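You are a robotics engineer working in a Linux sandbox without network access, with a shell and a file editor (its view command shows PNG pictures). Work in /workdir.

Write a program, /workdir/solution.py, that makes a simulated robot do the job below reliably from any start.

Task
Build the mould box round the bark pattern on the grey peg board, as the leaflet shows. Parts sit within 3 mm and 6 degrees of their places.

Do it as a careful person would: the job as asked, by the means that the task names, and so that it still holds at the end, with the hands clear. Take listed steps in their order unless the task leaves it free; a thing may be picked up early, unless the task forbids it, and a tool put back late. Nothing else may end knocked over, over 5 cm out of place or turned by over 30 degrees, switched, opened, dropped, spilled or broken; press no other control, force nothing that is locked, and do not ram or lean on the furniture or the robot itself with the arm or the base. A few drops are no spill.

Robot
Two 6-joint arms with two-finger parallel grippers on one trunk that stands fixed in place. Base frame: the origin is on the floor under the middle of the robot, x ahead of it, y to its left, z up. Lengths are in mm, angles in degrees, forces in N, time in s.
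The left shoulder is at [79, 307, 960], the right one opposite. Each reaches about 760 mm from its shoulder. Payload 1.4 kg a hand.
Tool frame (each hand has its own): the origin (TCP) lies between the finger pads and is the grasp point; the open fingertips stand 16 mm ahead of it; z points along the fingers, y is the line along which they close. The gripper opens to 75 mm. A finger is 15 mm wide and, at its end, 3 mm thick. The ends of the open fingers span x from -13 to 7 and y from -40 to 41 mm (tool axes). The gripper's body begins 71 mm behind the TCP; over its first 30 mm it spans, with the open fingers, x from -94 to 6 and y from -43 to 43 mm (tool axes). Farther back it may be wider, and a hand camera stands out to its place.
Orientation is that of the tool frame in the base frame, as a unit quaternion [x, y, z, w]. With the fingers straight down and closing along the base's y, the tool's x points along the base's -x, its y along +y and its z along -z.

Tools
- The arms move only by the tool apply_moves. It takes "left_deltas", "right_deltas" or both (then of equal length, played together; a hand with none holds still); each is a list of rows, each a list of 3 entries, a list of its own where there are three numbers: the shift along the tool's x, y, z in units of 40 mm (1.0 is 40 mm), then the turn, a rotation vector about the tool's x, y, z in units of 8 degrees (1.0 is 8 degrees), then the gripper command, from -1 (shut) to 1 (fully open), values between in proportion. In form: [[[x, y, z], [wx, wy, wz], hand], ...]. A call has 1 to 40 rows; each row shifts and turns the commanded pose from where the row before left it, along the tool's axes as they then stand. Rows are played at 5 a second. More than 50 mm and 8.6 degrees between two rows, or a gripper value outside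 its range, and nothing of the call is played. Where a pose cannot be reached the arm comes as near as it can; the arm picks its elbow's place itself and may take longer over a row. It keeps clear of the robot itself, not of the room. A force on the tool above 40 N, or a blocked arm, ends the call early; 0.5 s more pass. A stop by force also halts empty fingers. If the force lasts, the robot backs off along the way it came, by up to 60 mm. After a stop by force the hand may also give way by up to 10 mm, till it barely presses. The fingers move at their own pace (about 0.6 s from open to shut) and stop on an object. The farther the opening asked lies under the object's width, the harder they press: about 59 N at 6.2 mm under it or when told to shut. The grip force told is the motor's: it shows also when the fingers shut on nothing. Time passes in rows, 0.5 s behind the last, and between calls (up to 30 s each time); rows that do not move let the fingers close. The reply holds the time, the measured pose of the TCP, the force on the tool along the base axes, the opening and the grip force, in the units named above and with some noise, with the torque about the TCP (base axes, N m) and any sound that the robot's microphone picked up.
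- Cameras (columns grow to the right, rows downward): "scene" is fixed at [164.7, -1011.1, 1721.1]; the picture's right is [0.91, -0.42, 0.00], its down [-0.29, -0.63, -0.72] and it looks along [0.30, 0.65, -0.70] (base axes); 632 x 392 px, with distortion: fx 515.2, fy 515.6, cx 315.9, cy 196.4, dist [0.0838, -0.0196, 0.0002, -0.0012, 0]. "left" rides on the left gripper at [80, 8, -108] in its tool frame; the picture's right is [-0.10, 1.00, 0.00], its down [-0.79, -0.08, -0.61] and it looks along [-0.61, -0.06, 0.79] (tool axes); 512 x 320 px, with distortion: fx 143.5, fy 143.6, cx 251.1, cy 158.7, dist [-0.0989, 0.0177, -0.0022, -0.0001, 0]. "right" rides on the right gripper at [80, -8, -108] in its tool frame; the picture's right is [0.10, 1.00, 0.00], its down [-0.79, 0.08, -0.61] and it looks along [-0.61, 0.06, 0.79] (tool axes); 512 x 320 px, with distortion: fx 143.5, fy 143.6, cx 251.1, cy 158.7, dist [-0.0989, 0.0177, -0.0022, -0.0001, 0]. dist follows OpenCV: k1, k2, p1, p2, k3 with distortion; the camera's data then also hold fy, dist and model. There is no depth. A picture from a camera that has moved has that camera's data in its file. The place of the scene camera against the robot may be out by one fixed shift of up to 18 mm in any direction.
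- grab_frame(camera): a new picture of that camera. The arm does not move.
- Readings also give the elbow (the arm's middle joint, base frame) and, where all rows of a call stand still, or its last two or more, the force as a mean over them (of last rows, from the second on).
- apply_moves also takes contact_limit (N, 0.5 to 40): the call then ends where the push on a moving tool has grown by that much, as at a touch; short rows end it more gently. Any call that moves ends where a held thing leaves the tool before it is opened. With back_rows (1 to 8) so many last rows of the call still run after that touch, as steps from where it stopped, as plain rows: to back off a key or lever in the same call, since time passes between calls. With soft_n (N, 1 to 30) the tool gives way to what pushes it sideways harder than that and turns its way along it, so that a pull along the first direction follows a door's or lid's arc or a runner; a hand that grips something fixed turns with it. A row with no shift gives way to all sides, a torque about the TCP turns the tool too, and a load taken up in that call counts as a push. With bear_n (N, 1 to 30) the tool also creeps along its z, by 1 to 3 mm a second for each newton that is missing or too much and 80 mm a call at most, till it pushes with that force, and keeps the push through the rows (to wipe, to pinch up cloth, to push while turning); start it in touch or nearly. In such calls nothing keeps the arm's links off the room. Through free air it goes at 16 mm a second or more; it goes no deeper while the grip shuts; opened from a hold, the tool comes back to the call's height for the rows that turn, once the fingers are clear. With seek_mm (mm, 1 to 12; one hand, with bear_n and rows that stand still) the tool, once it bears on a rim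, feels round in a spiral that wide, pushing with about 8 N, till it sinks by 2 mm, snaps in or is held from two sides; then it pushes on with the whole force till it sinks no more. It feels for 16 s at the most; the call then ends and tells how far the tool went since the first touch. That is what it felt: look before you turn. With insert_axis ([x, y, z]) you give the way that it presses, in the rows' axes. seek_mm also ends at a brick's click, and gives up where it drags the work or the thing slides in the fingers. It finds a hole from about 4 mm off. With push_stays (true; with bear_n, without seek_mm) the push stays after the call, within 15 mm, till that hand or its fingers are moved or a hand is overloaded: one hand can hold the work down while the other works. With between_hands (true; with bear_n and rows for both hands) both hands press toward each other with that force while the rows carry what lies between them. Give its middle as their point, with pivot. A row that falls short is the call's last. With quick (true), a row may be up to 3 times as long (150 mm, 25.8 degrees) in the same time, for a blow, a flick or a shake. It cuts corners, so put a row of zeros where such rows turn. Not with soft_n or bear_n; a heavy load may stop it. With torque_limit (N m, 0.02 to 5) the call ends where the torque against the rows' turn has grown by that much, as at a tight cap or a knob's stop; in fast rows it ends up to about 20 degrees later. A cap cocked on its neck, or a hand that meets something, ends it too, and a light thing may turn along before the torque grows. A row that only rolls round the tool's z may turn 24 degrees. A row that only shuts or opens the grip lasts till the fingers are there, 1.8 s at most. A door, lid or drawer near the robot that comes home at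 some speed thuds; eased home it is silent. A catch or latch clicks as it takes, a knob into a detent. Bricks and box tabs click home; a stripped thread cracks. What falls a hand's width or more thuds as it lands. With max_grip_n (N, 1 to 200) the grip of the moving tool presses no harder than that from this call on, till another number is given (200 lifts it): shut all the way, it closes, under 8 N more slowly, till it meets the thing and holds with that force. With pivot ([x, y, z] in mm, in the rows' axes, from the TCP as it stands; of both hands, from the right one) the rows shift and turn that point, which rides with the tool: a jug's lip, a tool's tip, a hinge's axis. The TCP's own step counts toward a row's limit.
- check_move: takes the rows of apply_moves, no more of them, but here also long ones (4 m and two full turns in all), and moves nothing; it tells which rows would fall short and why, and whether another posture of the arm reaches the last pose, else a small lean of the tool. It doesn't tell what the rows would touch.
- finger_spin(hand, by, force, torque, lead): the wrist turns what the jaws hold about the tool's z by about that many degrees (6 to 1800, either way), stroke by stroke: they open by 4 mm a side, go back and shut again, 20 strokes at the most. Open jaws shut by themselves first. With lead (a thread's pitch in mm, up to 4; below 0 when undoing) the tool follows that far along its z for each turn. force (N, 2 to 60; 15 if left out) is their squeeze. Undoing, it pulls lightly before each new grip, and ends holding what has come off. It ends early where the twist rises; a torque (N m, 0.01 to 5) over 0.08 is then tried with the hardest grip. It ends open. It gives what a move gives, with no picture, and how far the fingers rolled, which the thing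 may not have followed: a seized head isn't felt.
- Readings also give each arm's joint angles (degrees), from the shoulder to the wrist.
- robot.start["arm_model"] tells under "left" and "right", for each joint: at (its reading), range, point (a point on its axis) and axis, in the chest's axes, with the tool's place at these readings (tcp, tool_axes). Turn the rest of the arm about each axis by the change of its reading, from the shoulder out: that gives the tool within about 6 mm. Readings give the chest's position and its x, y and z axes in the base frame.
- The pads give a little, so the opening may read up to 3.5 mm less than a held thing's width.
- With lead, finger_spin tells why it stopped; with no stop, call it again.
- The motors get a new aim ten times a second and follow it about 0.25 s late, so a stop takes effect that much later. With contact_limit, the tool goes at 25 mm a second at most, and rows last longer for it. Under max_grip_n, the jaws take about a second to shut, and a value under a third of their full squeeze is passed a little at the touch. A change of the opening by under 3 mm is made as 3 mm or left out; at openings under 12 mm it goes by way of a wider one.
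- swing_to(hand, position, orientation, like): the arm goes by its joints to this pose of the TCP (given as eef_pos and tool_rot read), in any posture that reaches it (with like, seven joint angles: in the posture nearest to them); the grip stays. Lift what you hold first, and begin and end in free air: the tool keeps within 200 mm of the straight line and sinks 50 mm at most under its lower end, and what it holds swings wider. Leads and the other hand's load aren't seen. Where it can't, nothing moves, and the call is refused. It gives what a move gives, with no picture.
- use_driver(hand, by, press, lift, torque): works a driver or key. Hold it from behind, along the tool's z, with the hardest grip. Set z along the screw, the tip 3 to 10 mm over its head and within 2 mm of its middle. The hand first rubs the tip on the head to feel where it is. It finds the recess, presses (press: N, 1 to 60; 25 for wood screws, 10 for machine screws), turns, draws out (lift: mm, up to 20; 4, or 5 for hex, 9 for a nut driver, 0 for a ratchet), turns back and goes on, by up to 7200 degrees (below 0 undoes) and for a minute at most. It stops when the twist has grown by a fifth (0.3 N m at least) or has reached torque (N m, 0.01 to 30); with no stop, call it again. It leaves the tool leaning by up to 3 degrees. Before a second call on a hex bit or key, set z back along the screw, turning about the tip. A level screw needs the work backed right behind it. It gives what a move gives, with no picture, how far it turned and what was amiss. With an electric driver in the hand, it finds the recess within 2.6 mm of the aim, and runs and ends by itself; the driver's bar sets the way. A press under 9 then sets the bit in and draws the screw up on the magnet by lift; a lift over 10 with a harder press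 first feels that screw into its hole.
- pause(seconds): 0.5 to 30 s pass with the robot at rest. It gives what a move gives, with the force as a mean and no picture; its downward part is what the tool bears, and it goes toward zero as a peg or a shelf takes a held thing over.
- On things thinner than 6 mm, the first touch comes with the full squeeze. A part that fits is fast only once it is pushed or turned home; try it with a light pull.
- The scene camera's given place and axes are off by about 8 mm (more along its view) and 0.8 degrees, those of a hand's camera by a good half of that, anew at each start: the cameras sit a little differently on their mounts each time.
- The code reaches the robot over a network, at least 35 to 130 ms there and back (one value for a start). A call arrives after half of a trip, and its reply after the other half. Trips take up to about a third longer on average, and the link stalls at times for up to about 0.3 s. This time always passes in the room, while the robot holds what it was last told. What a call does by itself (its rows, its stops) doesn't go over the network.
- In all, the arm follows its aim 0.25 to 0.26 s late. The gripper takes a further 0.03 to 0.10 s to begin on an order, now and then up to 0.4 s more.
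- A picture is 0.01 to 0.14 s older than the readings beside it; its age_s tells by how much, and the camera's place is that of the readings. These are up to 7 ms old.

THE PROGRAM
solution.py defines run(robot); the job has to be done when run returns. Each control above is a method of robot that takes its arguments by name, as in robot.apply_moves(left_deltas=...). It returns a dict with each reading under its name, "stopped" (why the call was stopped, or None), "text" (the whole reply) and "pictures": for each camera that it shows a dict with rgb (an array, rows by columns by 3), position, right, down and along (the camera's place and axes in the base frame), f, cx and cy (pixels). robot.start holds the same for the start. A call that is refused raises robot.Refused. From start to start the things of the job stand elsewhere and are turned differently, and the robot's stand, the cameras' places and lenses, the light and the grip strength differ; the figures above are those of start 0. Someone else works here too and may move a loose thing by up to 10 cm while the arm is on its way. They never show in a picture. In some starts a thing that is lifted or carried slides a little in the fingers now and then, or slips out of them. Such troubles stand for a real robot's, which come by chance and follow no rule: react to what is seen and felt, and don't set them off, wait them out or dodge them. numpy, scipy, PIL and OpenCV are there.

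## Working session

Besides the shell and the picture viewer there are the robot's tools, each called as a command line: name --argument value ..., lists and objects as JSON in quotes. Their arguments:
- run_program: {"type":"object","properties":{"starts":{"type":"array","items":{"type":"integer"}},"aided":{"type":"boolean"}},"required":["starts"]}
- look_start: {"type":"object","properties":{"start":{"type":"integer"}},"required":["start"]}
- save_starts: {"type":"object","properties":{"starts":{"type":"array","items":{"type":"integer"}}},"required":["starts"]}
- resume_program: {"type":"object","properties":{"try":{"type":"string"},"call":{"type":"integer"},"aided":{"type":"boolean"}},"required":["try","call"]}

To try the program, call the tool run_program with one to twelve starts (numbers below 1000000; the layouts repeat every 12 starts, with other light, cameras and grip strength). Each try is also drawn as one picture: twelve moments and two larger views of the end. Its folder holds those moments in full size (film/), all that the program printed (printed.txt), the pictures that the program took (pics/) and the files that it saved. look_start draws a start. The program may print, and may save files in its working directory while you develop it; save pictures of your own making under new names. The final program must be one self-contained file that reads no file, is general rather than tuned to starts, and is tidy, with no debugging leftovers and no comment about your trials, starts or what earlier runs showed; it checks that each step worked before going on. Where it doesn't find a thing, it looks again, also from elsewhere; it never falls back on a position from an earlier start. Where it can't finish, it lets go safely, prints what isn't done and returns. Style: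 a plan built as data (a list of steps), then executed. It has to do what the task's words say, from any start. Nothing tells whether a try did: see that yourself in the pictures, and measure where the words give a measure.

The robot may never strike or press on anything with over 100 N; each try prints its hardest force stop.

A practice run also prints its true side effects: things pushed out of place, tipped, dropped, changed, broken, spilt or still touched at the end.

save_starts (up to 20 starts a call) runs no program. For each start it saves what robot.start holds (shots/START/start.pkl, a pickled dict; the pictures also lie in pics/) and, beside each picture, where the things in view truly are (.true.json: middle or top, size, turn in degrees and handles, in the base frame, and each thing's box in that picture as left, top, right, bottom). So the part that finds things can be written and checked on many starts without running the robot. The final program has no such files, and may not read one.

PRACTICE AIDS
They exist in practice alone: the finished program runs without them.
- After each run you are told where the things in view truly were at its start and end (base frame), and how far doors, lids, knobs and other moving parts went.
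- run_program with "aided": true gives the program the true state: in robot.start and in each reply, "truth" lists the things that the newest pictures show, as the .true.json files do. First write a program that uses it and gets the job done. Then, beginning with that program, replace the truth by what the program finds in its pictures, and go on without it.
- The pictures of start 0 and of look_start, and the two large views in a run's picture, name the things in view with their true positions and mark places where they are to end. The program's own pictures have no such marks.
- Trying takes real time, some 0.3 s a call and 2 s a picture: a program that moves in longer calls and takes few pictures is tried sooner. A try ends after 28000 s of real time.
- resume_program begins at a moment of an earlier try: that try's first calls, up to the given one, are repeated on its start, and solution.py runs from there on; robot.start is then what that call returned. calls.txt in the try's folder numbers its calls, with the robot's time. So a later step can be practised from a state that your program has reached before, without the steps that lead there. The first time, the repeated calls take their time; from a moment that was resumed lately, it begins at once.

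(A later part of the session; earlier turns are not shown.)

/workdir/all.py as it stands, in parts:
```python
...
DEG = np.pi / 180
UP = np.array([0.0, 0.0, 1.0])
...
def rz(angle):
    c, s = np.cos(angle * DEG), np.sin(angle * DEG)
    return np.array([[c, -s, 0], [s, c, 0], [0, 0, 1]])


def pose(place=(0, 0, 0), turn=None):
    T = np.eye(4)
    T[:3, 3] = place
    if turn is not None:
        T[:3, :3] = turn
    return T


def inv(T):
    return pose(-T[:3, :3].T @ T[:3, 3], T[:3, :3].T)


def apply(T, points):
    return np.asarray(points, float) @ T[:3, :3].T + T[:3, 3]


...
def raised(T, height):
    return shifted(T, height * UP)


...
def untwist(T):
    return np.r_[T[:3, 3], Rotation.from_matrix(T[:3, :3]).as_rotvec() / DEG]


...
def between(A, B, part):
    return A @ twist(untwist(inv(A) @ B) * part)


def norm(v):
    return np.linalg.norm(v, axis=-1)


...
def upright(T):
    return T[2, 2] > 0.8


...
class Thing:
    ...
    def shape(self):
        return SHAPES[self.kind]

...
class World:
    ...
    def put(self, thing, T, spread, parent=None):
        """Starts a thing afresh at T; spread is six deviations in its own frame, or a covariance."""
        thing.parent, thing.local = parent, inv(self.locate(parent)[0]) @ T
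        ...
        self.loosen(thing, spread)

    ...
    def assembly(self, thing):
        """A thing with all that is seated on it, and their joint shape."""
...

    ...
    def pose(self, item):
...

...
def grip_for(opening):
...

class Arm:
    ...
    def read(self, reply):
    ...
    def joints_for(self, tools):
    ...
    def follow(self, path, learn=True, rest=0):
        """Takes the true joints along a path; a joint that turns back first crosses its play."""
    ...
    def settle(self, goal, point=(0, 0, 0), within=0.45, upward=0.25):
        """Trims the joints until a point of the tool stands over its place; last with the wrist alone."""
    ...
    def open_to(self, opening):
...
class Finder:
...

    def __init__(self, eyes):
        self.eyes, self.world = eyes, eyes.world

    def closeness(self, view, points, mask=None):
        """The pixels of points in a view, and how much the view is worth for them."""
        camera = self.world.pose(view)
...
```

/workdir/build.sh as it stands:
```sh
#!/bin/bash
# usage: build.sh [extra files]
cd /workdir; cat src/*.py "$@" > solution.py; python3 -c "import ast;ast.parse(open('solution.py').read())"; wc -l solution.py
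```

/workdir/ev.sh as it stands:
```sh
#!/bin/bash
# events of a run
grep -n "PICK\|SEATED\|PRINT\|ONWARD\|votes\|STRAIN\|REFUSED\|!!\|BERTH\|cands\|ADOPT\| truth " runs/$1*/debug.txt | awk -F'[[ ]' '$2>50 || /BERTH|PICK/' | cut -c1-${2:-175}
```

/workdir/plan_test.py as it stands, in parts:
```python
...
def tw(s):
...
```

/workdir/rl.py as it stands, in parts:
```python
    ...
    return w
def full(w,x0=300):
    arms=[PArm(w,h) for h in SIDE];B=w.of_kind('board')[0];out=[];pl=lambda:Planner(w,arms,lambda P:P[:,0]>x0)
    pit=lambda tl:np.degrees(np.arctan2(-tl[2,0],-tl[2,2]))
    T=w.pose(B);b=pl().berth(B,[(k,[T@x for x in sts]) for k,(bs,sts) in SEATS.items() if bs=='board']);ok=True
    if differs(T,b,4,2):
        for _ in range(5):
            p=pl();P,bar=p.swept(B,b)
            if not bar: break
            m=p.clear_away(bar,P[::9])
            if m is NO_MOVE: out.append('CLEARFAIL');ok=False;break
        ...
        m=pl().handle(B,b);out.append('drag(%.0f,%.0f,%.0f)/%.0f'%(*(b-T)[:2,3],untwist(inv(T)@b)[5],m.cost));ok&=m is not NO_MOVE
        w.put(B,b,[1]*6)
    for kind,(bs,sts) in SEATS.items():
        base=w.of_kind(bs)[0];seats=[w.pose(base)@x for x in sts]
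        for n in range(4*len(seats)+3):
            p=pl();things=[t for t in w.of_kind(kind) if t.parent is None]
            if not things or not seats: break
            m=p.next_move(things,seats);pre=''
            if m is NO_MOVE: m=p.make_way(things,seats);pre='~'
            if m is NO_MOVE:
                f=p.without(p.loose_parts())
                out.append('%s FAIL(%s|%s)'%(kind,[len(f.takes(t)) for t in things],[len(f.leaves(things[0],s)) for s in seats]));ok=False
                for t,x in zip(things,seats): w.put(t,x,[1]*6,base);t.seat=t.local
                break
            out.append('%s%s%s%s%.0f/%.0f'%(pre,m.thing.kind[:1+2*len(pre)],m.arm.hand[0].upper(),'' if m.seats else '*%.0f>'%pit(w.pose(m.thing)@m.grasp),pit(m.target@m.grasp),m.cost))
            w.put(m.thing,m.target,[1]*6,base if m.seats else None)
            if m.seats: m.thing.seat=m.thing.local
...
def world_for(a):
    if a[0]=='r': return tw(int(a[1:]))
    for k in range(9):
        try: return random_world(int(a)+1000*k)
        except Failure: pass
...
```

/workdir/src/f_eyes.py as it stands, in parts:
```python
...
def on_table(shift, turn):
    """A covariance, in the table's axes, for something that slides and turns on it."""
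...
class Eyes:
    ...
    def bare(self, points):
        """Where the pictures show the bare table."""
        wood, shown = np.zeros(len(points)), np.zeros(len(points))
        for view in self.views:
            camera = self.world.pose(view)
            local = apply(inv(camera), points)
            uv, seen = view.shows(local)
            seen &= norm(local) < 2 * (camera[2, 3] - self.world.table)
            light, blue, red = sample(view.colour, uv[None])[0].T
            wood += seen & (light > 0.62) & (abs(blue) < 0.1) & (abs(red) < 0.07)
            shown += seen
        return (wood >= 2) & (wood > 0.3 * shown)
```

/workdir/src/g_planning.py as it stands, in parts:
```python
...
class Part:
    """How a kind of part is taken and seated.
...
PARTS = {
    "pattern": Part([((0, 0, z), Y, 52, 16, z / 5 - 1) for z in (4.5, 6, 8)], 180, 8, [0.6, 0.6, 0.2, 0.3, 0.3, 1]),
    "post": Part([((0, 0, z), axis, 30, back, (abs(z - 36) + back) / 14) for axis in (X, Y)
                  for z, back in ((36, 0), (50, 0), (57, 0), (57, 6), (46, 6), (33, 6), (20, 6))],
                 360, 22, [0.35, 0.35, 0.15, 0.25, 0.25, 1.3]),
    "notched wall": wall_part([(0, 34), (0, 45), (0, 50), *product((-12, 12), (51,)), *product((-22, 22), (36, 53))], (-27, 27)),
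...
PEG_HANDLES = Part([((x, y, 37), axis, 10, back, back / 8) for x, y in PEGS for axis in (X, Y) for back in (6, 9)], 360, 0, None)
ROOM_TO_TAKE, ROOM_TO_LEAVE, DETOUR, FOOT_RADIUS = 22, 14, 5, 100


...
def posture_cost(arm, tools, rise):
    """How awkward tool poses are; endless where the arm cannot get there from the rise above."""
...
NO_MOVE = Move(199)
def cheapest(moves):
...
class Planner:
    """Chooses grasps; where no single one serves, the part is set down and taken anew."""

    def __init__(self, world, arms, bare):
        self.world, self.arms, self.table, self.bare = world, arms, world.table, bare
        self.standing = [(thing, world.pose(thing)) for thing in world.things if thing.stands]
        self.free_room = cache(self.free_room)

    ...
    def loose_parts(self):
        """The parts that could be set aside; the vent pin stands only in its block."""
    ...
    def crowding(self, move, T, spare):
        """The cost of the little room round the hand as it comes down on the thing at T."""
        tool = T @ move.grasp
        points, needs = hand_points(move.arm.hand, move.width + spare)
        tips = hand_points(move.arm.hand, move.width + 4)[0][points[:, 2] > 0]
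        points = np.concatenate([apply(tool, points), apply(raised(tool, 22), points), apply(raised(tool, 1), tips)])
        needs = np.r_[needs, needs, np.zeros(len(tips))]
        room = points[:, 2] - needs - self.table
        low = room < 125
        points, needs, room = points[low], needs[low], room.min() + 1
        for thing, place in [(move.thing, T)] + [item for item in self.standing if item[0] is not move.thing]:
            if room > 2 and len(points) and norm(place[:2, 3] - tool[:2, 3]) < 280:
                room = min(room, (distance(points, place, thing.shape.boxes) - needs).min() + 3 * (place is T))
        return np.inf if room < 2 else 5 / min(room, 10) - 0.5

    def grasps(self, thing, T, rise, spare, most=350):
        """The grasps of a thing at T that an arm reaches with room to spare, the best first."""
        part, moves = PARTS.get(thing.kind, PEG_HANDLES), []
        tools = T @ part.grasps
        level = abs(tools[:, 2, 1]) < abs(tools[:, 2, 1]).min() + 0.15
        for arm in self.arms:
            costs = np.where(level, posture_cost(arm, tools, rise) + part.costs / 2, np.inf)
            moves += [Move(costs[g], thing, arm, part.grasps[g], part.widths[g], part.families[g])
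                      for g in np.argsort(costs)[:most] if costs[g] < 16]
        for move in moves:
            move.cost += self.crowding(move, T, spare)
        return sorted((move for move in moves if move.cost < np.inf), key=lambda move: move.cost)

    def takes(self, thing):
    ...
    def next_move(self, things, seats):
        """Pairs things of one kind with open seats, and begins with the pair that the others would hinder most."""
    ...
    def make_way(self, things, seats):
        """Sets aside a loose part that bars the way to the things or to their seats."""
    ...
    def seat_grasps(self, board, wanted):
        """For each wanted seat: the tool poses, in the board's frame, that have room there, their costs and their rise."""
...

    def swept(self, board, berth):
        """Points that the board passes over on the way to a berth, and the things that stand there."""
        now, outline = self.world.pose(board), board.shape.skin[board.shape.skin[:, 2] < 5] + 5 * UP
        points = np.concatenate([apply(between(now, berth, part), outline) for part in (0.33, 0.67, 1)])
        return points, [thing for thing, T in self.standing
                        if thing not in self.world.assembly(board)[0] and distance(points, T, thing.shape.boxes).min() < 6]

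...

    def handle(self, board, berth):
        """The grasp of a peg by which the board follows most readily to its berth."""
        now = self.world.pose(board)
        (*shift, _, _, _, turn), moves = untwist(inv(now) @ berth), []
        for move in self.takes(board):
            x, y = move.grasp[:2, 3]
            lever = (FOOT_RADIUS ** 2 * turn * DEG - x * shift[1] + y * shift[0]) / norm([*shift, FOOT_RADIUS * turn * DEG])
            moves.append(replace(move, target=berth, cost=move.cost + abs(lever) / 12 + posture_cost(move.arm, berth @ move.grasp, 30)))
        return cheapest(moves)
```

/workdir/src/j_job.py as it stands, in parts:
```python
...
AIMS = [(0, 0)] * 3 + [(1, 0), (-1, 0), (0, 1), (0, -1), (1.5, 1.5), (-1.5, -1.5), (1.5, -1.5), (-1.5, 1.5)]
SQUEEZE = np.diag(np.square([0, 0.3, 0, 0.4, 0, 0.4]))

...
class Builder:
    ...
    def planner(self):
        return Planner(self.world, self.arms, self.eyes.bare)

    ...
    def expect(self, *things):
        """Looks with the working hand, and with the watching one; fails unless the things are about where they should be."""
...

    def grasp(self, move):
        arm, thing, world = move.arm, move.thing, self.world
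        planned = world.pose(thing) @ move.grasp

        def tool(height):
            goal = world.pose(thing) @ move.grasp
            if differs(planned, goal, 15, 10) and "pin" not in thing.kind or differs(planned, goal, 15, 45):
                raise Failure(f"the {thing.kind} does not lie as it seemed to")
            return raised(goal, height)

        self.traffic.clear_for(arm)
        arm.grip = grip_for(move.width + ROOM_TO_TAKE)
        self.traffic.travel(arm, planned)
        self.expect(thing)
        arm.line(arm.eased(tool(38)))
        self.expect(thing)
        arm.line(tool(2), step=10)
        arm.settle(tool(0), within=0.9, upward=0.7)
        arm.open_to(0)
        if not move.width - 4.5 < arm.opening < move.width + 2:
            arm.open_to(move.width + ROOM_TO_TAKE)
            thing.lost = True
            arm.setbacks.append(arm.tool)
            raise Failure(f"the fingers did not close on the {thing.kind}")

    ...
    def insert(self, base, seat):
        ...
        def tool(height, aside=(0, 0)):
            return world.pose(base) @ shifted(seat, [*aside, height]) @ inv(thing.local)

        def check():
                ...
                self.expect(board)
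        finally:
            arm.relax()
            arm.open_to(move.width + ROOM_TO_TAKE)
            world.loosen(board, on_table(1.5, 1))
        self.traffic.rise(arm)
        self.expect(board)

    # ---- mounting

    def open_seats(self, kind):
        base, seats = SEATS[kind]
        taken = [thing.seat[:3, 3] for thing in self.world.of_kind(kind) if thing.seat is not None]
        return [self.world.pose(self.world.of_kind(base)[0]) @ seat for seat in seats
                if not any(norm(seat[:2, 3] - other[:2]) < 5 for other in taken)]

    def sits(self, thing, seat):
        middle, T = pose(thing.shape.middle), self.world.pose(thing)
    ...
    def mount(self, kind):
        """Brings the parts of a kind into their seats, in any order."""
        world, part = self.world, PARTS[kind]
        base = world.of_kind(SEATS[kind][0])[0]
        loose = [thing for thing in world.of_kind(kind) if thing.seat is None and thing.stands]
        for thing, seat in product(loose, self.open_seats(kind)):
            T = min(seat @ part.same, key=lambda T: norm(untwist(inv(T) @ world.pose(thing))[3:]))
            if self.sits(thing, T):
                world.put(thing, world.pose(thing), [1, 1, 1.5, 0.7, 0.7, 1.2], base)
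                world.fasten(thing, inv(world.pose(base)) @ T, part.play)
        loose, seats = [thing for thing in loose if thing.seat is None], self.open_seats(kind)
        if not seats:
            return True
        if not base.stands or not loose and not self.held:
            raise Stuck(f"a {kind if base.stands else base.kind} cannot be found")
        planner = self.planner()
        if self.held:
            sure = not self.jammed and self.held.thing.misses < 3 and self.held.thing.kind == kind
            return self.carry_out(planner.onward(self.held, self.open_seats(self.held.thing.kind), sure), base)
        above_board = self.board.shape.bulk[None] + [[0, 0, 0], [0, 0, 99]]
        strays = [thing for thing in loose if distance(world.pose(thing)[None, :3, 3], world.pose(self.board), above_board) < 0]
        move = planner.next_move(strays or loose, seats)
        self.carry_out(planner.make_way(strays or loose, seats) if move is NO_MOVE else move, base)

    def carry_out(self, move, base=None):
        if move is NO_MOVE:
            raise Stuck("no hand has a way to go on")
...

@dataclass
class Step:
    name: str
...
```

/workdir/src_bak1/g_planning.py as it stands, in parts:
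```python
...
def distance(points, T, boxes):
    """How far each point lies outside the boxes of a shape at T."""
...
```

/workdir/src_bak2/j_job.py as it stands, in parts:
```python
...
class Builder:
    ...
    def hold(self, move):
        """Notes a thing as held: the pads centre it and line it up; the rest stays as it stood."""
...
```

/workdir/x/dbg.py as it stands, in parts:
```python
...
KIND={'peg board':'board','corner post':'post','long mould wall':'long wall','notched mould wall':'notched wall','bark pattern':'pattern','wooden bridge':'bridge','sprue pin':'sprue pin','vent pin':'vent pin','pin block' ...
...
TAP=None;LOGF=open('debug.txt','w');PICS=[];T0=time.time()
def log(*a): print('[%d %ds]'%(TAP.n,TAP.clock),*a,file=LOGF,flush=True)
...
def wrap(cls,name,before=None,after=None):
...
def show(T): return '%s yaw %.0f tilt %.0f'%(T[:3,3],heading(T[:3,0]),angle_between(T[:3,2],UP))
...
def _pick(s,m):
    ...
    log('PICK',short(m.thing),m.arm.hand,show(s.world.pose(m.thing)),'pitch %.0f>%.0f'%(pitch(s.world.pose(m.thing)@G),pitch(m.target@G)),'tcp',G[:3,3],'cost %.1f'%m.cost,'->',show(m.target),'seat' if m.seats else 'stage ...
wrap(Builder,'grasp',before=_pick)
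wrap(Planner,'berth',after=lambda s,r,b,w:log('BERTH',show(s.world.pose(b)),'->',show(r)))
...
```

```bash
cd /workdir && export OMP_NUM_THREADS=1 OPENBLAS_NUM_THREADS=1; python3 - <<'E'
import re
def sub(f,a,b,n=1):
    s=open(f).read();assert s.count(a)>=1,(f,a);open(f,'w').write(s.replace(a,b) if n==0 else s.replace(a,b,n))
f='src/f_eyes.py'
sub(f,'''        return (wood >= 2) & (wood > 0.3 * shown)
''','''        return (wood >= 2) & (wood > 0.3 * shown)

    def table_end(self):
        """The y of the table's left edge."""
        grid = np.stack(np.meshgrid(np.arange(400, 780, 10.0), np.arange(150, 560, 4.0), [self.world.table]), -1)[:, :, 0]
        share = self.bare(grid.reshape(-1, 3)).reshape(grid.shape[:2]).mean(1)
        share[np.argmin(np.r_[share > 0.05, False]):] = 0
        return grid[np.argmax(np.cumsum(share - 0.4)), 0, 1] + 2
''')
f='src/g_planning.py'
sub(f,'''    "post": Part([((0, 0, z), axis, 30, back, (abs(z - 36) + back) / 14) for axis in (X, Y)
                  for z, back''','''    "post": Part([((0, 0, z), rz(angle)[:, 0], width, back, (abs(z - 36) + back) / 14 + 14 * (width > 30))
                  for angle, width in ((0, 30), (90, 30), (45, 41), (135, 42.5))
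                  for z, back''')
sub(f,'''ROOM_TO_TAKE, ROOM_TO_LEAVE, DETOUR, FOOT_RADIUS = 22, 14, 5, 100
''','''# Where the fingertips can stand on a flat part to draw it along.
TOP_HOLDS = {kind: Part([((0, 0, top + 5), rz(angle)[:, 0], min(length, width / abs(np.sin(angle * DEG) + 1e-9)), 17, 0)
                         for angle in range(0, 180, 15)], 180, 0, None)
             for kind, top, length, width in (("pattern", 14, 24, 24), ("bridge", 20, 66, 12))}
ROOM_TO_TAKE, ROOM_TO_LEAVE, DETOUR, FOOT_RADIUS = 22, 14, 5, 100
# The bench beside the table and the things on it: how far beyond the table's edge, and how much higher.
BENCH = np.array([[24, 140], [85, 220]])
''')
sub(f,'''    def __init__(self, world, arms, bare):
        self.world, self.arms, self.table, self.bare = world, arms, world.table, bare
        self.standing = [(thing, world.pose(thing)) for thing in world.things if thing.stands]
''','''    def __init__(self, eyes):
        self.world, self.arms, self.bare = eyes.world, eyes.arms, eyes.bare
        self.table, self.table_end = self.world.table, eyes.table_end()
        self.standing = [(thing, self.world.pose(thing)) for thing in self.world.things if thing.stands]
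''')
sub(f,'''        room = points[:, 2] - needs - self.table
        low = room < 125
        points, needs, room = points[low], needs[low], room.min() + 1
''','''        height = points[:, 2] - needs - self.table
        beside = np.maximum(self.table_end + BENCH[:, :1] - points[:, 1] - needs / 2, height - BENCH[:, 1:])
        points, needs, room = points[height < 125], needs[height < 125], min(height.min() + 1, beside.min())
''')
sub(f,'''    def grasps(self, thing, T, rise, spare, most=350):
        """The grasps of a thing at T that an arm reaches with room to spare, the best first."""
        part, moves = PARTS.get(thing.kind, PEG_HANDLES), []
        tools = T @ part.grasps
''','''    def grasps(self, thing, T, rise, spare, most=350, part=None):
        """The grasps of a thing at T that an arm reaches with room to spare, the best first."""
        part, moves = part or PARTS.get(thing.kind, PEG_HANDLES), []
        tools = T @ part.grasps
''')
s=open(f).read()
a=s.index('    def swept(self, board, berth):');b=s.index('    def handle(self')
s=s[:a]+'''    def swept(self, thing, target):
        """Points that a thing passes over as it is drawn to a target, and the things that stand there."""
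        now, group = self.world.pose(thing), self.world.assembly(thing)[0]
        foot = thing.shape.skin[thing.shape.skin[:, 2] < 7] * [1, 1, 0] + 8 * UP
        parts = np.linspace(0, 1, int(norm(target[:3, 3] - now[:3, 3]) / 25) + 4)[1:]
        points = np.concatenate([apply(between(now, target, part), foot) for part in parts])
        return points, [other for other, T in self.standing
                        if other not in group and distance(points, T, other.shape.boxes).min() < 6]

    def clearing(self, thing, target):
        """The cost of clearing the way for a thing that is drawn to a target."""
        points, barring = self.swept(thing, target)
        if set(barring) - set(self.loose_parts()) or points[:, 1].max() > self.table_end + 10:
            return np.inf
        points = points[np.min([distance(points, T, other.shape.boxes) for other, T in self.standing], 0) > 22]
        return np.inf if len(points) and self.bare(points - 8 * UP).mean() < 0.8 else 2.5 * len(barring)

    def berth(self, board, wanted):
        """Where the board should stand for the hands to reach its seats: where it is, or within 45 mm and 26 degrees."""
        now, grasps = self.world.pose(board), self.seat_grasps(board, wanted)

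        def hardest(T):
            return max([min((posture_cost(arm, T @ tools, rise) + costs).min() for arm in self.arms)
                        for tools, costs, rise in grasps], default=0)

        if hardest(now) < 5.5:
            return now
        options = [(hardest(T) + shift / 35 + abs(turn) / 16, T)
                   for shift, turn, T in displaced(now, (0, 22, 33, 42), (-26, -20, -13, 0, 13, 20, 26))]
        best, berth = 22, now
        for cost, T in sorted(options, key=lambda option: option[0]):
            if cost < best and (cost := cost + self.clearing(board, T)) < best:
                best, berth = cost, T
        return berth

    def slide(self, thing):
        """Draws a flat part, by the fingertips on its top, to where a hand can take it."""
        now, best = self.world.pose(thing), NO_MOVE
        holds = self.grasps(thing, now, 30, 0, part=TOP_HOLDS[thing.kind])[:80] if thing.kind in TOP_HOLDS else []
        for shift, turn, T in displaced(now, range(30, 260, 30), (0, -20, 20)) if holds and upright(now) else ():
            effort = shift / 50 + abs(turn) / 20
            if effort + holds[0].cost < best.cost and self.clearing(thing, T) == 0:
                effort += cheapest(self.grasps(thing, T, 30, ROOM_TO_TAKE + 10, most=10)).cost
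                moves = [replace(hold, target=T, cost=effort + hold.cost + posture_cost(hold.arm, T @ hold.grasp, 30)) for hold in holds]
                best = cheapest([best] + [replace(move, cost=move.cost + self.crowding(move, T, 0)) for move in moves if move.cost < best.cost])
        return best

'''+s[b:]
s=s.replace('''@dataclass
class Move:''','''def displaced(T, shifts, turns):
    """T shifted in every direction on the table, and turned."""
    return [(shift, turn, pose(T[:3, 3] + shift * rz(way)[:, 0], rz(turn) @ T[:3, :3]))
            for shift, way, turn in product(shifts, range(0, 360, 15), turns) if shift or not way]


@dataclass
class Move:''')
open(f,'w').write(s)
f='src/j_job.py'
sub(f,"Planner(self.world, self.arms, self.eyes.bare)","Planner(self.eyes)")
sub(f,'''    def grasp(self, move):
        arm, thing, world = move.arm, move.thing, self.world
''','''    def approach(self, move, spare):
        """Brings the fingers to their place at a thing, looking twice on the way."""
        arm, thing, world = move.arm, move.thing, self.world
''')
sub(f,'''        arm.grip = grip_for(move.width + ROOM_TO_TAKE)
''','''        arm.grip = grip_for(move.width + spare)
''')
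sub(f,'''        arm.settle(tool(0), within=0.9, upward=0.7)
        arm.open_to(0)
''','''        arm.settle(tool(0), within=0.9, upward=0.7)

    def grasp(self, move):
        arm, thing = move.arm, move.thing
        self.approach(move, ROOM_TO_TAKE)
        arm.open_to(0)
''')
sub(f,'''    # ---- mounting
''','''    def slide(self, move):
        """Draws a flat part over the table with the fingertips on its top."""
        arm, thing = move.arm, move.thing
        self.approach(move, 0)
        now = self.world.pose(thing)
        path = [raised(now @ move.grasp, -depth) for depth in np.linspace(0, SLIDE_PRESS, 5)]
        path += [raised(between(now, move.target, part) @ move.grasp, -SLIDE_PRESS) for part in np.linspace(0, 1, 30)]
        path += [raised(path[-1], height) for height in (0, 8, 16, 30, SLIDE_PRESS + 30)]
        self.world.put(thing, move.target, on_table(5, 5))
        arm.follow(arm.joints_for(np.array(path)), learn=False)
        self.expect(thing)

    # ---- mounting
''')
sub(f,'''SQUEEZE = np.diag''','''SLIDE_PRESS = 14
SQUEEZE = np.diag''')
sub(f,'''        move = planner.next_move(strays or loose, seats)
        self.carry_out(planner.make_way(strays or loose, seats) if move is NO_MOVE else move, base)
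''','''        move = planner.next_move(strays or loose, seats)
        if move is NO_MOVE and (slide := planner.slide(loose[0])) is not NO_MOVE:
            return self.slide(slide)
        self.carry_out(planner.make_way(strays or loose, seats) if move is NO_MOVE else move, base)
''')
# test tools
sub('rl.py',"pl=lambda:Planner(w,arms,lambda P:P[:,0]>x0)","pl=lambda:Planner(FakeEyes(w,arms,x0))")
sub('rl.py',"            if m is NO_MOVE: m=p.make_way(things,seats);pre='~'","""            if m is NO_MOVE and (m:=p.slide(things[0])) is not NO_MOVE: pre='=';out.append('(%.0f,%.0f,%.0f)'%(*(m.target-w.pose(m.thing))[:2,3],untwist(inv(w.pose(m.thing))@m.target)[5]))
            if m is NO_MOVE: m=p.make_way(things,seats);pre='~'
            if m is not NO_MOVE and m.thing.kind=='post' and m.width>35: pre='^'""")
sub('rl.py',"def full(","""class FakeEyes:
    def __init__(s,w,arms,x0): s.world,s.arms,s.x0=w,arms,x0
    def bare(s,P): return (P[:,0]>s.x0)&(P[:,1]<s.world.end)
    def table_end(s): return s.world.end
ENDS=[276,284,482,328,458,328,378,432,282,282,296,274]
def full(""")
sub('rl.py',"    if a[0]=='r': return tw(int(a[1:]))","    if a[0]=='r': w=tw(int(a[1:]));w.end=ENDS[int(a[1:])];return w")
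sub('rl.py',"    return w\nclass","    w.end=max(apply(w.pose(t),t.shape.corners)[:,1].max() for t in w.things)+max(8,U(-10,60))\n    return w\nclass")
E
(python3 rl.py r0 r1 r2 r3 r4 r5 > /tmp/a.txt &  python3 rl.py r6 r7 r8 r9 r10 r11 > /tmp/b.txt; wait); cat /tmp/a.txt /tmp/b.txt
```

```text
r0 ok (482,-165,96) pR15/2 pR40/4 pR45/5 pR15/2 pR60/10 nL40/5 nR45/6 lL40/5 lR55/10 bR10/2 sR40/7 vR15/3 39s
r1 ok (389,-177,-16) pR15/2 pR15/1 pR25/2 pR40/4 pR40/4 nL25/3 nR40/5 lL30/3 lL50/7 bR15/2 sR15/2 vR15/3 56s
r2 ok (523,39,176) drag(-32,9,20)/5 pL15/2 pR35/4 pR20/2 pR55/9 pR*15>15/9 pL20/2 nL25/2 nL30/3 lL20/3 lL30/4 bR25/3 sR40/5 vR35/4 85s
r3 ok (496,-110,-89) pL35/5 pR35/3 pR15/2 pR20/2 pR35/3 nL30/3 nR40/5 lL35/4 lR50/8 bR25/3 sL55/8 vR15/3 56s
r4 BAD (627,35,5) drag(-36,21,26)/8 (-8,29,0) =patL*15>15/2 (-8,29,0) =patL*15>15/2 (0,30,0) =patL*15>15/2 (21,21,0) =patL*15>15/2 (-26,-15,0) =patL*15>15/2 (-29,8,0) =patL*15>15/2 (30,0,0) =patL*15>15/2 LOOP pR35/3 pL40/4 pR60/11 pR*15>15/16 pL55/9 nL30/3 ~lonL*20>20/3 nL50/8 lL30/4 lR45/6 bR45/5 sL55/8 vL35/4 110s
r5 ok (507,-82,-84) pL30/5 pR25/2 pR30/2 pL30/4 pR50/7 nL30/3 nR40/5 lL30/4 lL55/8 bR15/2 sR40/5 vR20/3 52s
r6 ok (576,-49,-77) drag(-42,0,20)/3 (-87,-23,20) =patL*35>35/7 pL30/3 pR35/3 pR30/2 pR45/5 pR*35>35/11 pR20/2 nL30/3 nR60/11 lL30/4 lL40/5 bR*15>15/11 bL35/3 sR25/3 vR25/3 66s
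r7 ok (503,24,-91) pL20/2 pR15/2 pR35/3 pR35/6 pR50/6 nL25/2 nL30/3 lL20/3 lL45/7 bR30/3 sR35/4 vR30/4 63s
r8 ok (359,-168,-80) pR25/2 pR20/2 pR15/2 pR15/2 pR25/2 nL25/3 nR35/4 lL25/3 lL35/4 bR10/2 sR15/2 vR15/3 50s
r9 ok (495,-148,-27) pR15/2 pR15/1 pR15/2 pR20/2 pR25/2 nL55/10 nL*15>15/11 nR25/2 lL40/5 lL50/7 bR15/2 sR20/3 vR15/3 58s
r10 ok (406,-167,-82) pR10/2 pL30/3 pR15/2 pR15/2 pR20/2 nR25/3 nL25/3 lL30/3 lR30/4 bR10/2 sR15/3 vR15/3 57s
r11 ok (468,-152,-65) pL35/4 pR25/2 pR15/2 pR30/3 pR50/6 nR25/3 nR45/7 lL35/4 lL45/6 bR10/2 sR15/3 vR15/3 53s
```

```bash
cd /workdir && export OMP_NUM_THREADS=1 OPENBLAS_NUM_THREADS=1; python3 - <<'E'
def sub(f,a,b,n=1):
    s=open(f).read();assert s.count(a)>=1,(f,a);open(f,'w').write(s.replace(a,b) if n==0 else s.replace(a,b,n))
f='src/g_planning.py'
sub(f,'''        """Draws a flat part, by the fingertips on its top, to where a hand can take it."""
        now, best = self.world.pose(thing), NO_MOVE
        holds = self.grasps(thing, now, 30, 0, part=TOP_HOLDS[thing.kind])[:80] if thing.kind in TOP_HOLDS else []
        for shift, turn, T in displaced(now, range(30, 260, 30), (0, -20, 20)) if holds and upright(now) else ():
''','''        """Draws a flat part that no hand can take, by the fingertips on its top, to where one can."""
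        now, best = self.world.pose(thing), NO_MOVE
        if thing.kind not in TOP_HOLDS or not upright(now) or self.takes(thing):
            return NO_MOVE
        holds = self.grasps(thing, now, 30, 0, part=TOP_HOLDS[thing.kind])[:80]
        for shift, turn, T in displaced(now, range(30, 260, 30), (0, -20, 20)) if holds else ():
''')
sub('x/dbg.py',"wrap(Builder,'grasp',before=_pick)","wrap(Builder,'approach',before=lambda s,m,spare:_pick(s,m))\nwrap(Builder,'slide',after=lambda s,r,m:log('  SLID',show(s.world.pose(m.thing)),[(x['centre'],x['yaw'],x['tilt']) for x in TAP.truth or [] if KIND.get(x['name'])==m.thing.kind]))")
sub('ev.sh','PICK\\|SEATED','PICK\\|SLID\\|SEATED')
E
./build.sh x/dbg.py; python3 rl.py r4
```

```text
2368 solution.py
r4 ok (627,35,5) drag(-36,21,26)/8 ~posR*20>20/2 pL40/5 pR35/3 pR60/11 pR*15>15/11 pL35/4 pR*15>15/17 pL55/9 nL30/3 ~lonL*20>20/3 nL50/8 lL30/4 lR45/6 bR45/5 sL55/8 vL35/4 70s
```

run_program --starts '[38,42,50,54]' --aided true

```text
start 38: the program ran to its end; ended at 1198 s after 845 calls; force stops 0; side effects: none; picture: runs/023_start38/film.png
truly, at the start (base frame, mm): peg board middle [523.0, 39.0, 762.0], turned 176.0 degrees; corner post middle [565.0, -116.0, 773.0], turned 34.0 degrees; corner post middle [438.0, -215.0, 773.0], turned 77.0 degrees; corner post middle [432.0, -270.0, 773.0], turned 6.0 degrees; corner post middle [686.0, -115.0, 773.0], turned -30.0 degrees; long mould wall middle [628.0, 363.0, 777.0], turned -24.0 degrees; notched mould wall middle [607.0, 317.0, 777.0], turned -24.0 degrees; long mould wall middle [586.0, 272.0, 777.0], turned -24.0 degrees; notched mould wall middle [566.0, 226.0, 777.0], turned -24.0 degrees; bark pattern middle [401.0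, 202.0, 749.0], turned -30.0 degrees; wooden bridge middle [354.0, -262.0, 750.0], turned 67.0 degrees; sprue pin middle [693.0, -214.0, 774.0], turned 131.0 degrees; vent pin middle [550.0, -252.0, 779.0], turned -79.0 degrees; silicone beaker middle [416.0, 640.0, 918.0], turned -90.0 degrees; small slotted disc middle [436.0, -515.0, 752.0], turned -73.0 degrees; large slotted disc middle [441.0, -645.0, 752.0], turned -90.0 degrees
truly, at the end (base frame, mm): peg board middle [433.0, 21.0, 762.0], turned -168.0 degrees; corner post middle [376.0, -43.0, 795.0], turned 12.0 degrees; corner post middle [512.0, -13.0, 795.0], turned 103.0 degrees; corner post middle [491.0, 85.0, 795.0], turned -168.0 degrees; corner post middle [354.0, 55.0, 795.0], turned -78.0 degrees; long mould wall middle [445.0, -28.0, 793.0], turned 12.0 degrees; notched mould wall middle [501.0, 36.0, 793.0], turned -78.0 degrees; long mould wall middle [423.0, 70.0, 793.0], turned 12.0 degrees; notched mould wall middle [365.0, 7.0, 793.0], turned -78.0 degrees; bark pattern middle [433.0, 21.0, 771.0], turned 12.0 degrees; wooden bridge middle [435.0, 22.0, 820.0], turned 12.0 degrees; sprue pin middle [413.0, 18.0, 814.0], turned 166.0 degrees; vent pin middle [459.0, 27.0, 814.0], turned -67.0 degrees; air filter middle [416.0, 565.0, 896.0], turned -90.0 degrees; small slotted disc middle [436.0, -515.0, 752.0], turned -73.0 degrees; silicone beaker middle [416.0, 640.0, 918.0], turned -90.0 degrees
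Trying again: the post has slid in the fingers.
Trying again: the right arm cannot reach that far.
Trying again: the post is not where it was.
Trying again: the post is not where it was.
Trying again: the right arm cannot reach that far.
Trying again: the post is not where it was.
The mould box is built.

start 42: the program ran to its end; ended at 996 s after 739 calls; force stops 0; side effects: none; picture: runs/023_start42/film.png
truly, at the start (base frame, mm): peg board middle [576.0, -49.0, 762.0], turned -77.0 degrees; corner post middle [406.0, -212.0, 773.0], turned -150.0 degrees; corner post middle [670.0, -329.0, 773.0], turned -98.0 degrees; corner post middle [410.0, -130.0, 773.0], turned 157.0 degrees; corner post middle [686.0, -413.0, 773.0], turned -132.0 degrees; long mould wall middle [562.0, 268.0, 777.0], turned -9.0 degrees; notched mould wall middle [555.0, 218.0, 777.0], turned -9.0 degrees; long mould wall middle [547.0, 169.0, 777.0], turned -9.0 degrees; notched mould wall middle [540.0, 119.0, 777.0], turned -9.0 degrees; bark pattern middle [538.0, 347.0, 749.0], turned -8.0 degrees; wooden bridge middle [561.0, -431.0, 750.0], turned -8.0 degrees; sprue pin middle [587.0, -240.0, 774.0], turned 104.0 degrees; vent pin middle [490.0, -286.0, 779.0], turned -125.0 degrees; small slotted disc middle [486.0, -615.0, 752.0], turned -73.0 degrees; wall rack middle [551.0, 194.0, 750.0], turned -99.0 degrees; air filter middle [465.0, 465.0, 896.0], turned -90.0 degrees
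truly, at the end (base frame, mm): peg board middle [534.0, -45.0, 762.0], turned -56.0 degrees; corner post middle [532.0, -131.0, 795.0], turned 34.0 degrees; corner post middle [454.0, -15.0, 795.0], turned -56.0 degrees; corner post middle [615.0, -74.0, 795.0], turned 125.0 degrees; corner post middle [536.0, 41.0, 795.0], turned -145.0 degrees; long mould wall middle [493.0, -73.0, 793.0], turned -56.0 degrees; notched mould wall middle [496.0, 13.0, 793.0], turned 34.0 degrees; long mould wall middle [576.0, -17.0, 793.0], turned -56.0 degrees; notched mould wall middle [574.0, -102.0, 793.0], turned 34.0 degrees; bark pattern middle [534.0, -44.0, 771.0], turned -55.0 degrees; wooden bridge middle [536.0, -45.0, 820.0], turned -56.0 degrees; sprue pin middle [524.0, -27.0, 814.0], turned 163.0 degrees; vent pin middle [549.0, -65.0, 814.0], turned -64.0 degrees; air filter middle [465.0, 465.0, 896.0], turned -90.0 degrees; silicone beaker middle [466.0, 540.0, 918.0], turned -90.0 degrees; blue pump valve middle [555.0, 480.0, 905.0], turned -90.0 degrees
Trying again: the pattern is not where it was.
Trying again: the post has slid in the fingers.
The mould box is built.

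start 50: the program ran to its end; ended at 1156 s after 843 calls; force stops 0; side effects: none; picture: runs/023_start50/film.png
truly, at the start (base frame, mm): peg board middle [523.0, 39.0, 762.0], turned 176.0 degrees; corner post middle [565.0, -116.0, 773.0], turned 34.0 degrees; corner post middle [438.0, -215.0, 773.0], turned 77.0 degrees; corner post middle [432.0, -270.0, 773.0], turned 6.0 degrees; corner post middle [686.0, -115.0, 773.0], turned -30.0 degrees; long mould wall middle [628.0, 363.0, 777.0], turned -24.0 degrees; notched mould wall middle [607.0, 317.0, 777.0], turned -24.0 degrees; long mould wall middle [586.0, 272.0, 777.0], turned -24.0 degrees; notched mould wall middle [566.0, 226.0, 777.0], turned -24.0 degrees; bark pattern middle [401.0, 202.0, 749.0], turned -30.0 degrees; wooden bridge middle [354.0, -262.0, 750.0], turned 67.0 degrees; sprue pin middle [693.0, -214.0, 774.0], turned 131.0 degrees; vent pin middle [550.0, -252.0, 779.0], turned -79.0 degrees; silicone beaker middle [416.0, 640.0, 918.0], turned -90.0 degrees; blue pump valve middle [506.0, 580.0, 905.0], turned -90.0 degrees; small slotted disc middle [436.0, -515.0, 752.0], turned -73.0 degrees
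truly, at the end (base frame, mm): peg board middle [488.0, 58.0, 762.0], turned -171.0 degrees; corner post middle [427.0, -2.0, 795.0], turned 8.0 degrees; corner post middle [549.0, 118.0, 795.0], turned -171.0 degrees; corner post middle [565.0, 20.0, 795.0], turned 99.0 degrees; corner post middle [411.0, 96.0, 795.0], turned -81.0 degrees; long mould wall middle [496.0, 9.0, 793.0], turned 9.0 degrees; notched mould wall middle [558.0, 69.0, 793.0], turned -81.0 degrees; long mould wall middle [480.0, 107.0, 793.0], turned 9.0 degrees; notched mould wall middle [419.0, 48.0, 793.0], turned -81.0 degrees; bark pattern middle [488.0, 59.0, 771.0], turned 9.0 degrees; wooden bridge middle [490.0, 59.0, 820.0], turned 9.0 degrees; sprue pin middle [468.0, 56.0, 814.0], turned 170.0 degrees; vent pin middle [514.0, 63.0, 814.0], turned -53.0 degrees; air filter middle [416.0, 565.0, 896.0], turned -90.0 degrees; small slotted disc middle [436.0, -515.0, 752.0], turned -73.0 degrees; silicone beaker middle [416.0, 640.0, 918.0], turned -90.0 degrees
Trying again: the post is not where it was.
Trying again: the post is not where it was.
Trying again: the post is not where it was.
Trying again: the post is not where it was.
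Trying again: the bridge has slid in the fingers.
The mould box is built.

start 54: the program ran to its end; ended at 1342 s after 1029 calls; force stops 0; side effects: none; picture: runs/023_start54/film.png
truly, at the start (base frame, mm): peg board middle [576.0, -49.0, 762.0], turned -77.0 degrees; corner post middle [406.0, -212.0, 773.0], turned -150.0 degrees; corner post middle [670.0, -329.0, 773.0], turned -98.0 degrees; corner post middle [410.0, -130.0, 773.0], turned 157.0 degrees; corner post middle [686.0, -413.0, 773.0], turned -132.0 degrees; long mould wall middle [562.0, 268.0, 777.0], turned -9.0 degrees; notched mould wall middle [555.0, 218.0, 777.0], turned -9.0 degrees; long mould wall middle [547.0, 169.0, 777.0], turned -9.0 degrees; notched mould wall middle [540.0, 119.0, 777.0], turned -9.0 degrees; bark pattern middle [538.0, 347.0, 749.0], turned -8.0 degrees; wooden bridge middle [561.0, -431.0, 750.0], turned -8.0 degrees; sprue pin middle [587.0, -240.0, 774.0], turned 104.0 degrees; vent pin middle [490.0, -286.0, 779.0], turned -125.0 degrees; wall rack middle [551.0, 194.0, 750.0], turned -99.0 degrees; air filter middle [465.0, 465.0, 896.0], turned -90.0 degrees; small slotted disc middle [486.0, -615.0, 752.0], turned -73.0 degrees
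truly, at the end (base frame, mm): peg board middle [534.0, -47.0, 762.0], turned -56.0 degrees; corner post middle [533.0, -134.0, 795.0], turned 34.0 degrees; corner post middle [453.0, -18.0, 795.0], turned -57.0 degrees; corner post middle [615.0, -77.0, 795.0], turned 124.0 degrees; corner post middle [536.0, 38.0, 795.0], turned -145.0 degrees; long mould wall middle [576.0, -20.0, 793.0], turned -55.0 degrees; notched mould wall middle [495.0, 10.0, 793.0], turned 35.0 degrees; long mould wall middle [493.0, -76.0, 793.0], turned -56.0 degrees; notched mould wall middle [575.0, -105.0, 793.0], turned 35.0 degrees; bark pattern middle [534.0, -48.0, 771.0], turned -54.0 degrees; wooden bridge middle [535.0, -47.0, 820.0], turned -55.0 degrees; sprue pin middle [523.0, -29.0, 814.0], turned 142.0 degrees; vent pin middle [549.0, -67.0, 814.0], turned -66.0 degrees; air filter middle [465.0, 465.0, 896.0], turned -90.0 degrees; silicone beaker middle [466.0, 540.0, 918.0], turned -90.0 degrees; blue pump valve middle [555.0, 480.0, 905.0], turned -90.0 degrees
Trying again: the pattern is not where it was.
Trying again: the right arm stopped in row 23 (right hand): the arm was blocked; the commanded pose is now the measured one.
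Trying again: the post has slid in the fingers.
The mould box is built.
```

```bash
cd /workdir && ./ev.sh 023_start38 165 | grep -v "cands\|votes" | head -60
```

```text
15:[62 75s] ADOPT longW1 [587.9 271.9 745.1] yaw -25 tilt 0
16:[62 75s] ADOPT longW2 [629.8 362.5 746. ] yaw -26 tilt 1
17:[62 75s] ADOPT notchedW3 [609.5 318.3 744.5] yaw -25 tilt 1
18:[62 75s] ADOPT notchedW4 [567.6 226.7 745.6] yaw -25 tilt 1
19:[62 75s] ADOPT rack5 [597.7 294.4 738.9] yaw 66 tilt 0
20:[62 75s] ADOPT pattern6 [402.4 201.5 738.8] yaw -29 tilt 0
21:[62 75s] ADOPT pin block7 [ 546.4 -224.   738.6] yaw -78 tilt 0
22:[62 75s] ADOPT bridge8 [ 355.6 -264.4  739. ] yaw 68 tilt 0
23:[62 75s] ADOPT post9 [ 440.1 -217.   738.7] yaw 78 tilt 0
24:[62 75s] ADOPT post10 [ 567.2 -118.1  738.8] yaw 34 tilt 1
25:[62 75s] ADOPT post11 [ 434.8 -272.8  738.5] yaw 6 tilt 0
26:[62 75s] ADOPT post12 [ 689.4 -115.4  738.6] yaw -30 tilt 0
27:[62 75s] ADOPT sprue13 [ 696.2 -215.8  738.2] yaw -30 tilt 0
28:[62 75s] ADOPT vent14 [ 552.9 -253.4  742.4] yaw -88 tilt 1
29:[62 75s] BERTH [524.5  38.  738.4] yaw -4 tilt 0 -> [488.1  59.  738.4] yaw 9 tilt 0
30:[62 75s] PICK board0 left [524.5  38.  738.4] yaw -4 tilt 0 pitch 30>30 tcp [67.  50.  42.2] cost 3.6 -> [488.1  59.  738.4] yaw 9 tilt 0 stage
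79:[114 157s] PICK pattern6 left [402.8 201.3 739.6] yaw -30 tilt 1 pitch 16>15 tcp [-4.1  0.  21.5] cost 1.9 -> [491.3  58.5 761.2] yaw 10 tilt 0 seat
98:[172 228s] BERTH [434.3  20.3 739.3] yaw 12 tilt 0 -> [434.3  20.3 739.3] yaw 12 tilt 0
99:[172 228s]   SEATED pattern6 [-0.3 -0.4  1.2  0.1 -0.5 -0.1]
100:[172 228s] PICK post10 right [ 567.3 -118.3  739.8] yaw 34 tilt 0 pitch 25>25 tcp [ 0.  0. 36.] cost 1.9 -> [376.8 -43.6 761.5] yaw 12 tilt 0 seat
117:[237 341s] ADOPT sprue13 [ 700.6 -216.2  738.9] yaw -2 tilt 0
118:[237 341s]       truth {'centre': [693.0, -214.0, 774.0], 'yaw': 131.0, 'tilt': 0} est centre [ 700.5 -216.2  772.9]
119:[237 341s]   SEATED post10 [-0.4 -0.1  0.7 -0.1  0.5  0.8]
120:[237 341s] PICK post11 right [ 434.7 -273.1  739.3] yaw 6 tilt 0 pitch 25>25 tcp [ 0.  0. 36.] cost 2.3 -> [513.3 -13.5 760.8] yaw 102 tilt 0 seat
128:[262 389s] PRINT Trying again: the post has slid in the fingers.
129:[263 392s] ONWARD 8.710136787888453 [ 460.  -360.   738.9] yaw 120 tilt 0 False
135:[283 426s] PICK post9 right [ 440.7 -217.2  739. ] yaw 78 tilt 0 pitch 25>25 tcp [ 0.  0. 36.] cost 2.0 -> [513.6 -13.4 760.5] yaw 102 tilt 0 seat
148:[326 490s]   SEATED post9 [-0.1 -0.5  0.6 -0.7  0.   0. ]
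149:[326 490s] PICK post11 right [ 459.2 -360.7  739.3] yaw 120 tilt 0 pitch 35>35 tcp [ 0.  0. 36.] cost 3.1 -> [492.2  84.5 760.7] yaw -168 tilt 0 seat
162:[371 554s]   SEATED post11 [-0.4 -0.1  0.9 -0.1 -0.1  0. ]
163:[371 554s] PICK post12 right [ 688.6 -115.9  739.2] yaw -30 tilt 0 pitch 65>65 tcp [ 0.  -5.4 59.5] cost 13.0 -> [355.6  54.4 761.2] yaw -78 tilt 0 seat
166:[381 575s] PRINT Trying again: the right arm cannot reach that far.
167:[381 575s] PICK post12 right [ 698.4 -113.6  739.2] yaw -29 tilt 0 pitch 50>50 tcp [-3.3 -3.3 60.9] cost 22.8 -> [380.  180.  738.9] yaw 15 tilt 0 stage
169:[386 587s] PRINT Trying again: the post is not where it was.
170:[388 591s]   SWING STRAINED [ 0.2 -2.8  3.2 -1.4  0.4  0.2]
179:[398 602s] ADOPT post12 [ 694.9 -112.6  739. ] yaw -30 tilt 0
180:[398 602s]       truth {'centre': [686.0, -115.0, 773.0], 'yaw': -30.0, 'tilt': 0} est centre [ 694.9 -112.6  772. ]
181:[398 602s] PICK post12 right [ 694.9 -112.6  739. ] yaw -30 tilt 0 pitch 50>50 tcp [-3.3 -3.3 60.9] cost 21.7 -> [380. 180. 739.] yaw 15 tilt 0 stage
184:[405 621s] PRINT Trying again: the post is not where it was.
193:[418 637s] ADOPT post12 [ 692.6 -115.2  738.9] yaw -30 tilt 0
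194:[418 637s]       truth {'centre': [686.0, -115.0, 773.0], 'yaw': -30.0, 'tilt': 0} est centre [ 692.6 -115.2  771.9]
196:[418 637s] ADOPT sprue13 [ 700.5 -215.1  738.7] yaw 8 tilt 0
197:[418 637s]       truth {'centre': [693.0, -214.0, 774.0], 'yaw': 131.0, 'tilt': 0} est centre [ 700.3 -215.1  772.7]
198:[418 637s] PICK post12 right [ 692.6 -115.2  738.9] yaw -30 tilt 0 pitch 65>65 tcp [ 0.  -5.4 59.5] cost 15.1 -> [362.2  54.5 761.1] yaw -77 tilt 0 seat
201:[425 658s] PRINT Trying again: the right arm cannot reach that far.
202:[425 658s] PICK post12 right [ 695.3 -114.9  738.9] yaw -29 tilt 0 pitch 50>50 tcp [-3.3 -3.3 60.9] cost 21.8 -> [380.  180.  738.6] yaw 15 tilt 0 stage
204:[430 669s] PRINT Trying again: the post is not where it was.
209:[443 686s] ADOPT pin block7 [ 550.5 -222.8  739.1] yaw -79 tilt 0
210:[443 686s]       truth {'centre': [544.0, -222.0, 758.0], 'yaw': -79.0, 'tilt': 0} est centre [ 550.5 -222.7  757.1]
216:[443 686s] ADOPT post12 [ 695.5 -111.8  738.7] yaw -31 tilt 0
217:[443 686s]       truth {'centre': [686.0, -115.0, 773.0], 'yaw': -30.0, 'tilt': 0} est centre [ 695.4 -111.7  771.7]
218:[443 686s] PICK post12 right [ 695.5 -111.8  738.7] yaw -31 tilt 0 pitch 50>50 tcp [-3.3 -3.3 60.9] cost 22.0 -> [380.  180.  738.6] yaw 15 tilt 0 stage
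229:[469 733s] PICK post12 left [384.  185.6 740.3] yaw 14 tilt 1 pitch 16>15 tcp [ 0.  0. 36.] cost 1.4 -> [363.8  55.6 760.8] yaw -77 tilt 0 seat
242:[509 789s]   SEATED post12 [-0.1 -0.6  0.9 -0.3  0.2  0.2]
243:[509 789s] PICK notchedW4 left [567.7 226.9 745.6] yaw -25 tilt 2 pitch 25>25 tcp [ 0.  0. 34.] cost 2.5 -> [366.5   5.3 760.8] yaw -78 tilt 0 seat
257:[555 844s]   SEATED notchedW4 [ 0.5  0.1  0.9 -0.3 -0.7 -1. ]
258:[555 844s] PICK notchedW3 left [610.  318.6 746. ] yaw -25 tilt 1 pitch 26>25 tcp [ 0.  0. 34.] cost 2.6 -> [503.3  35.5 760.6] yaw -78 tilt 0 seat
272:[595 892s]   SEATED notchedW3 [ 0.   0.2  1.2  0.3 -0.8 -0.3]
273:[595 892s] PICK longW1 left [587.8 271.7 746.3] yaw -25 tilt 0 pitch 20>20 tcp [ 0.  0. 47.] cost 2.8 -> [424.1  69.2 761.1] yaw 12 tilt 0 seat
291:[659 963s]   SEATED longW1 [ 0.3  0.1  1.  -0.2 -0.1  0.1]
```

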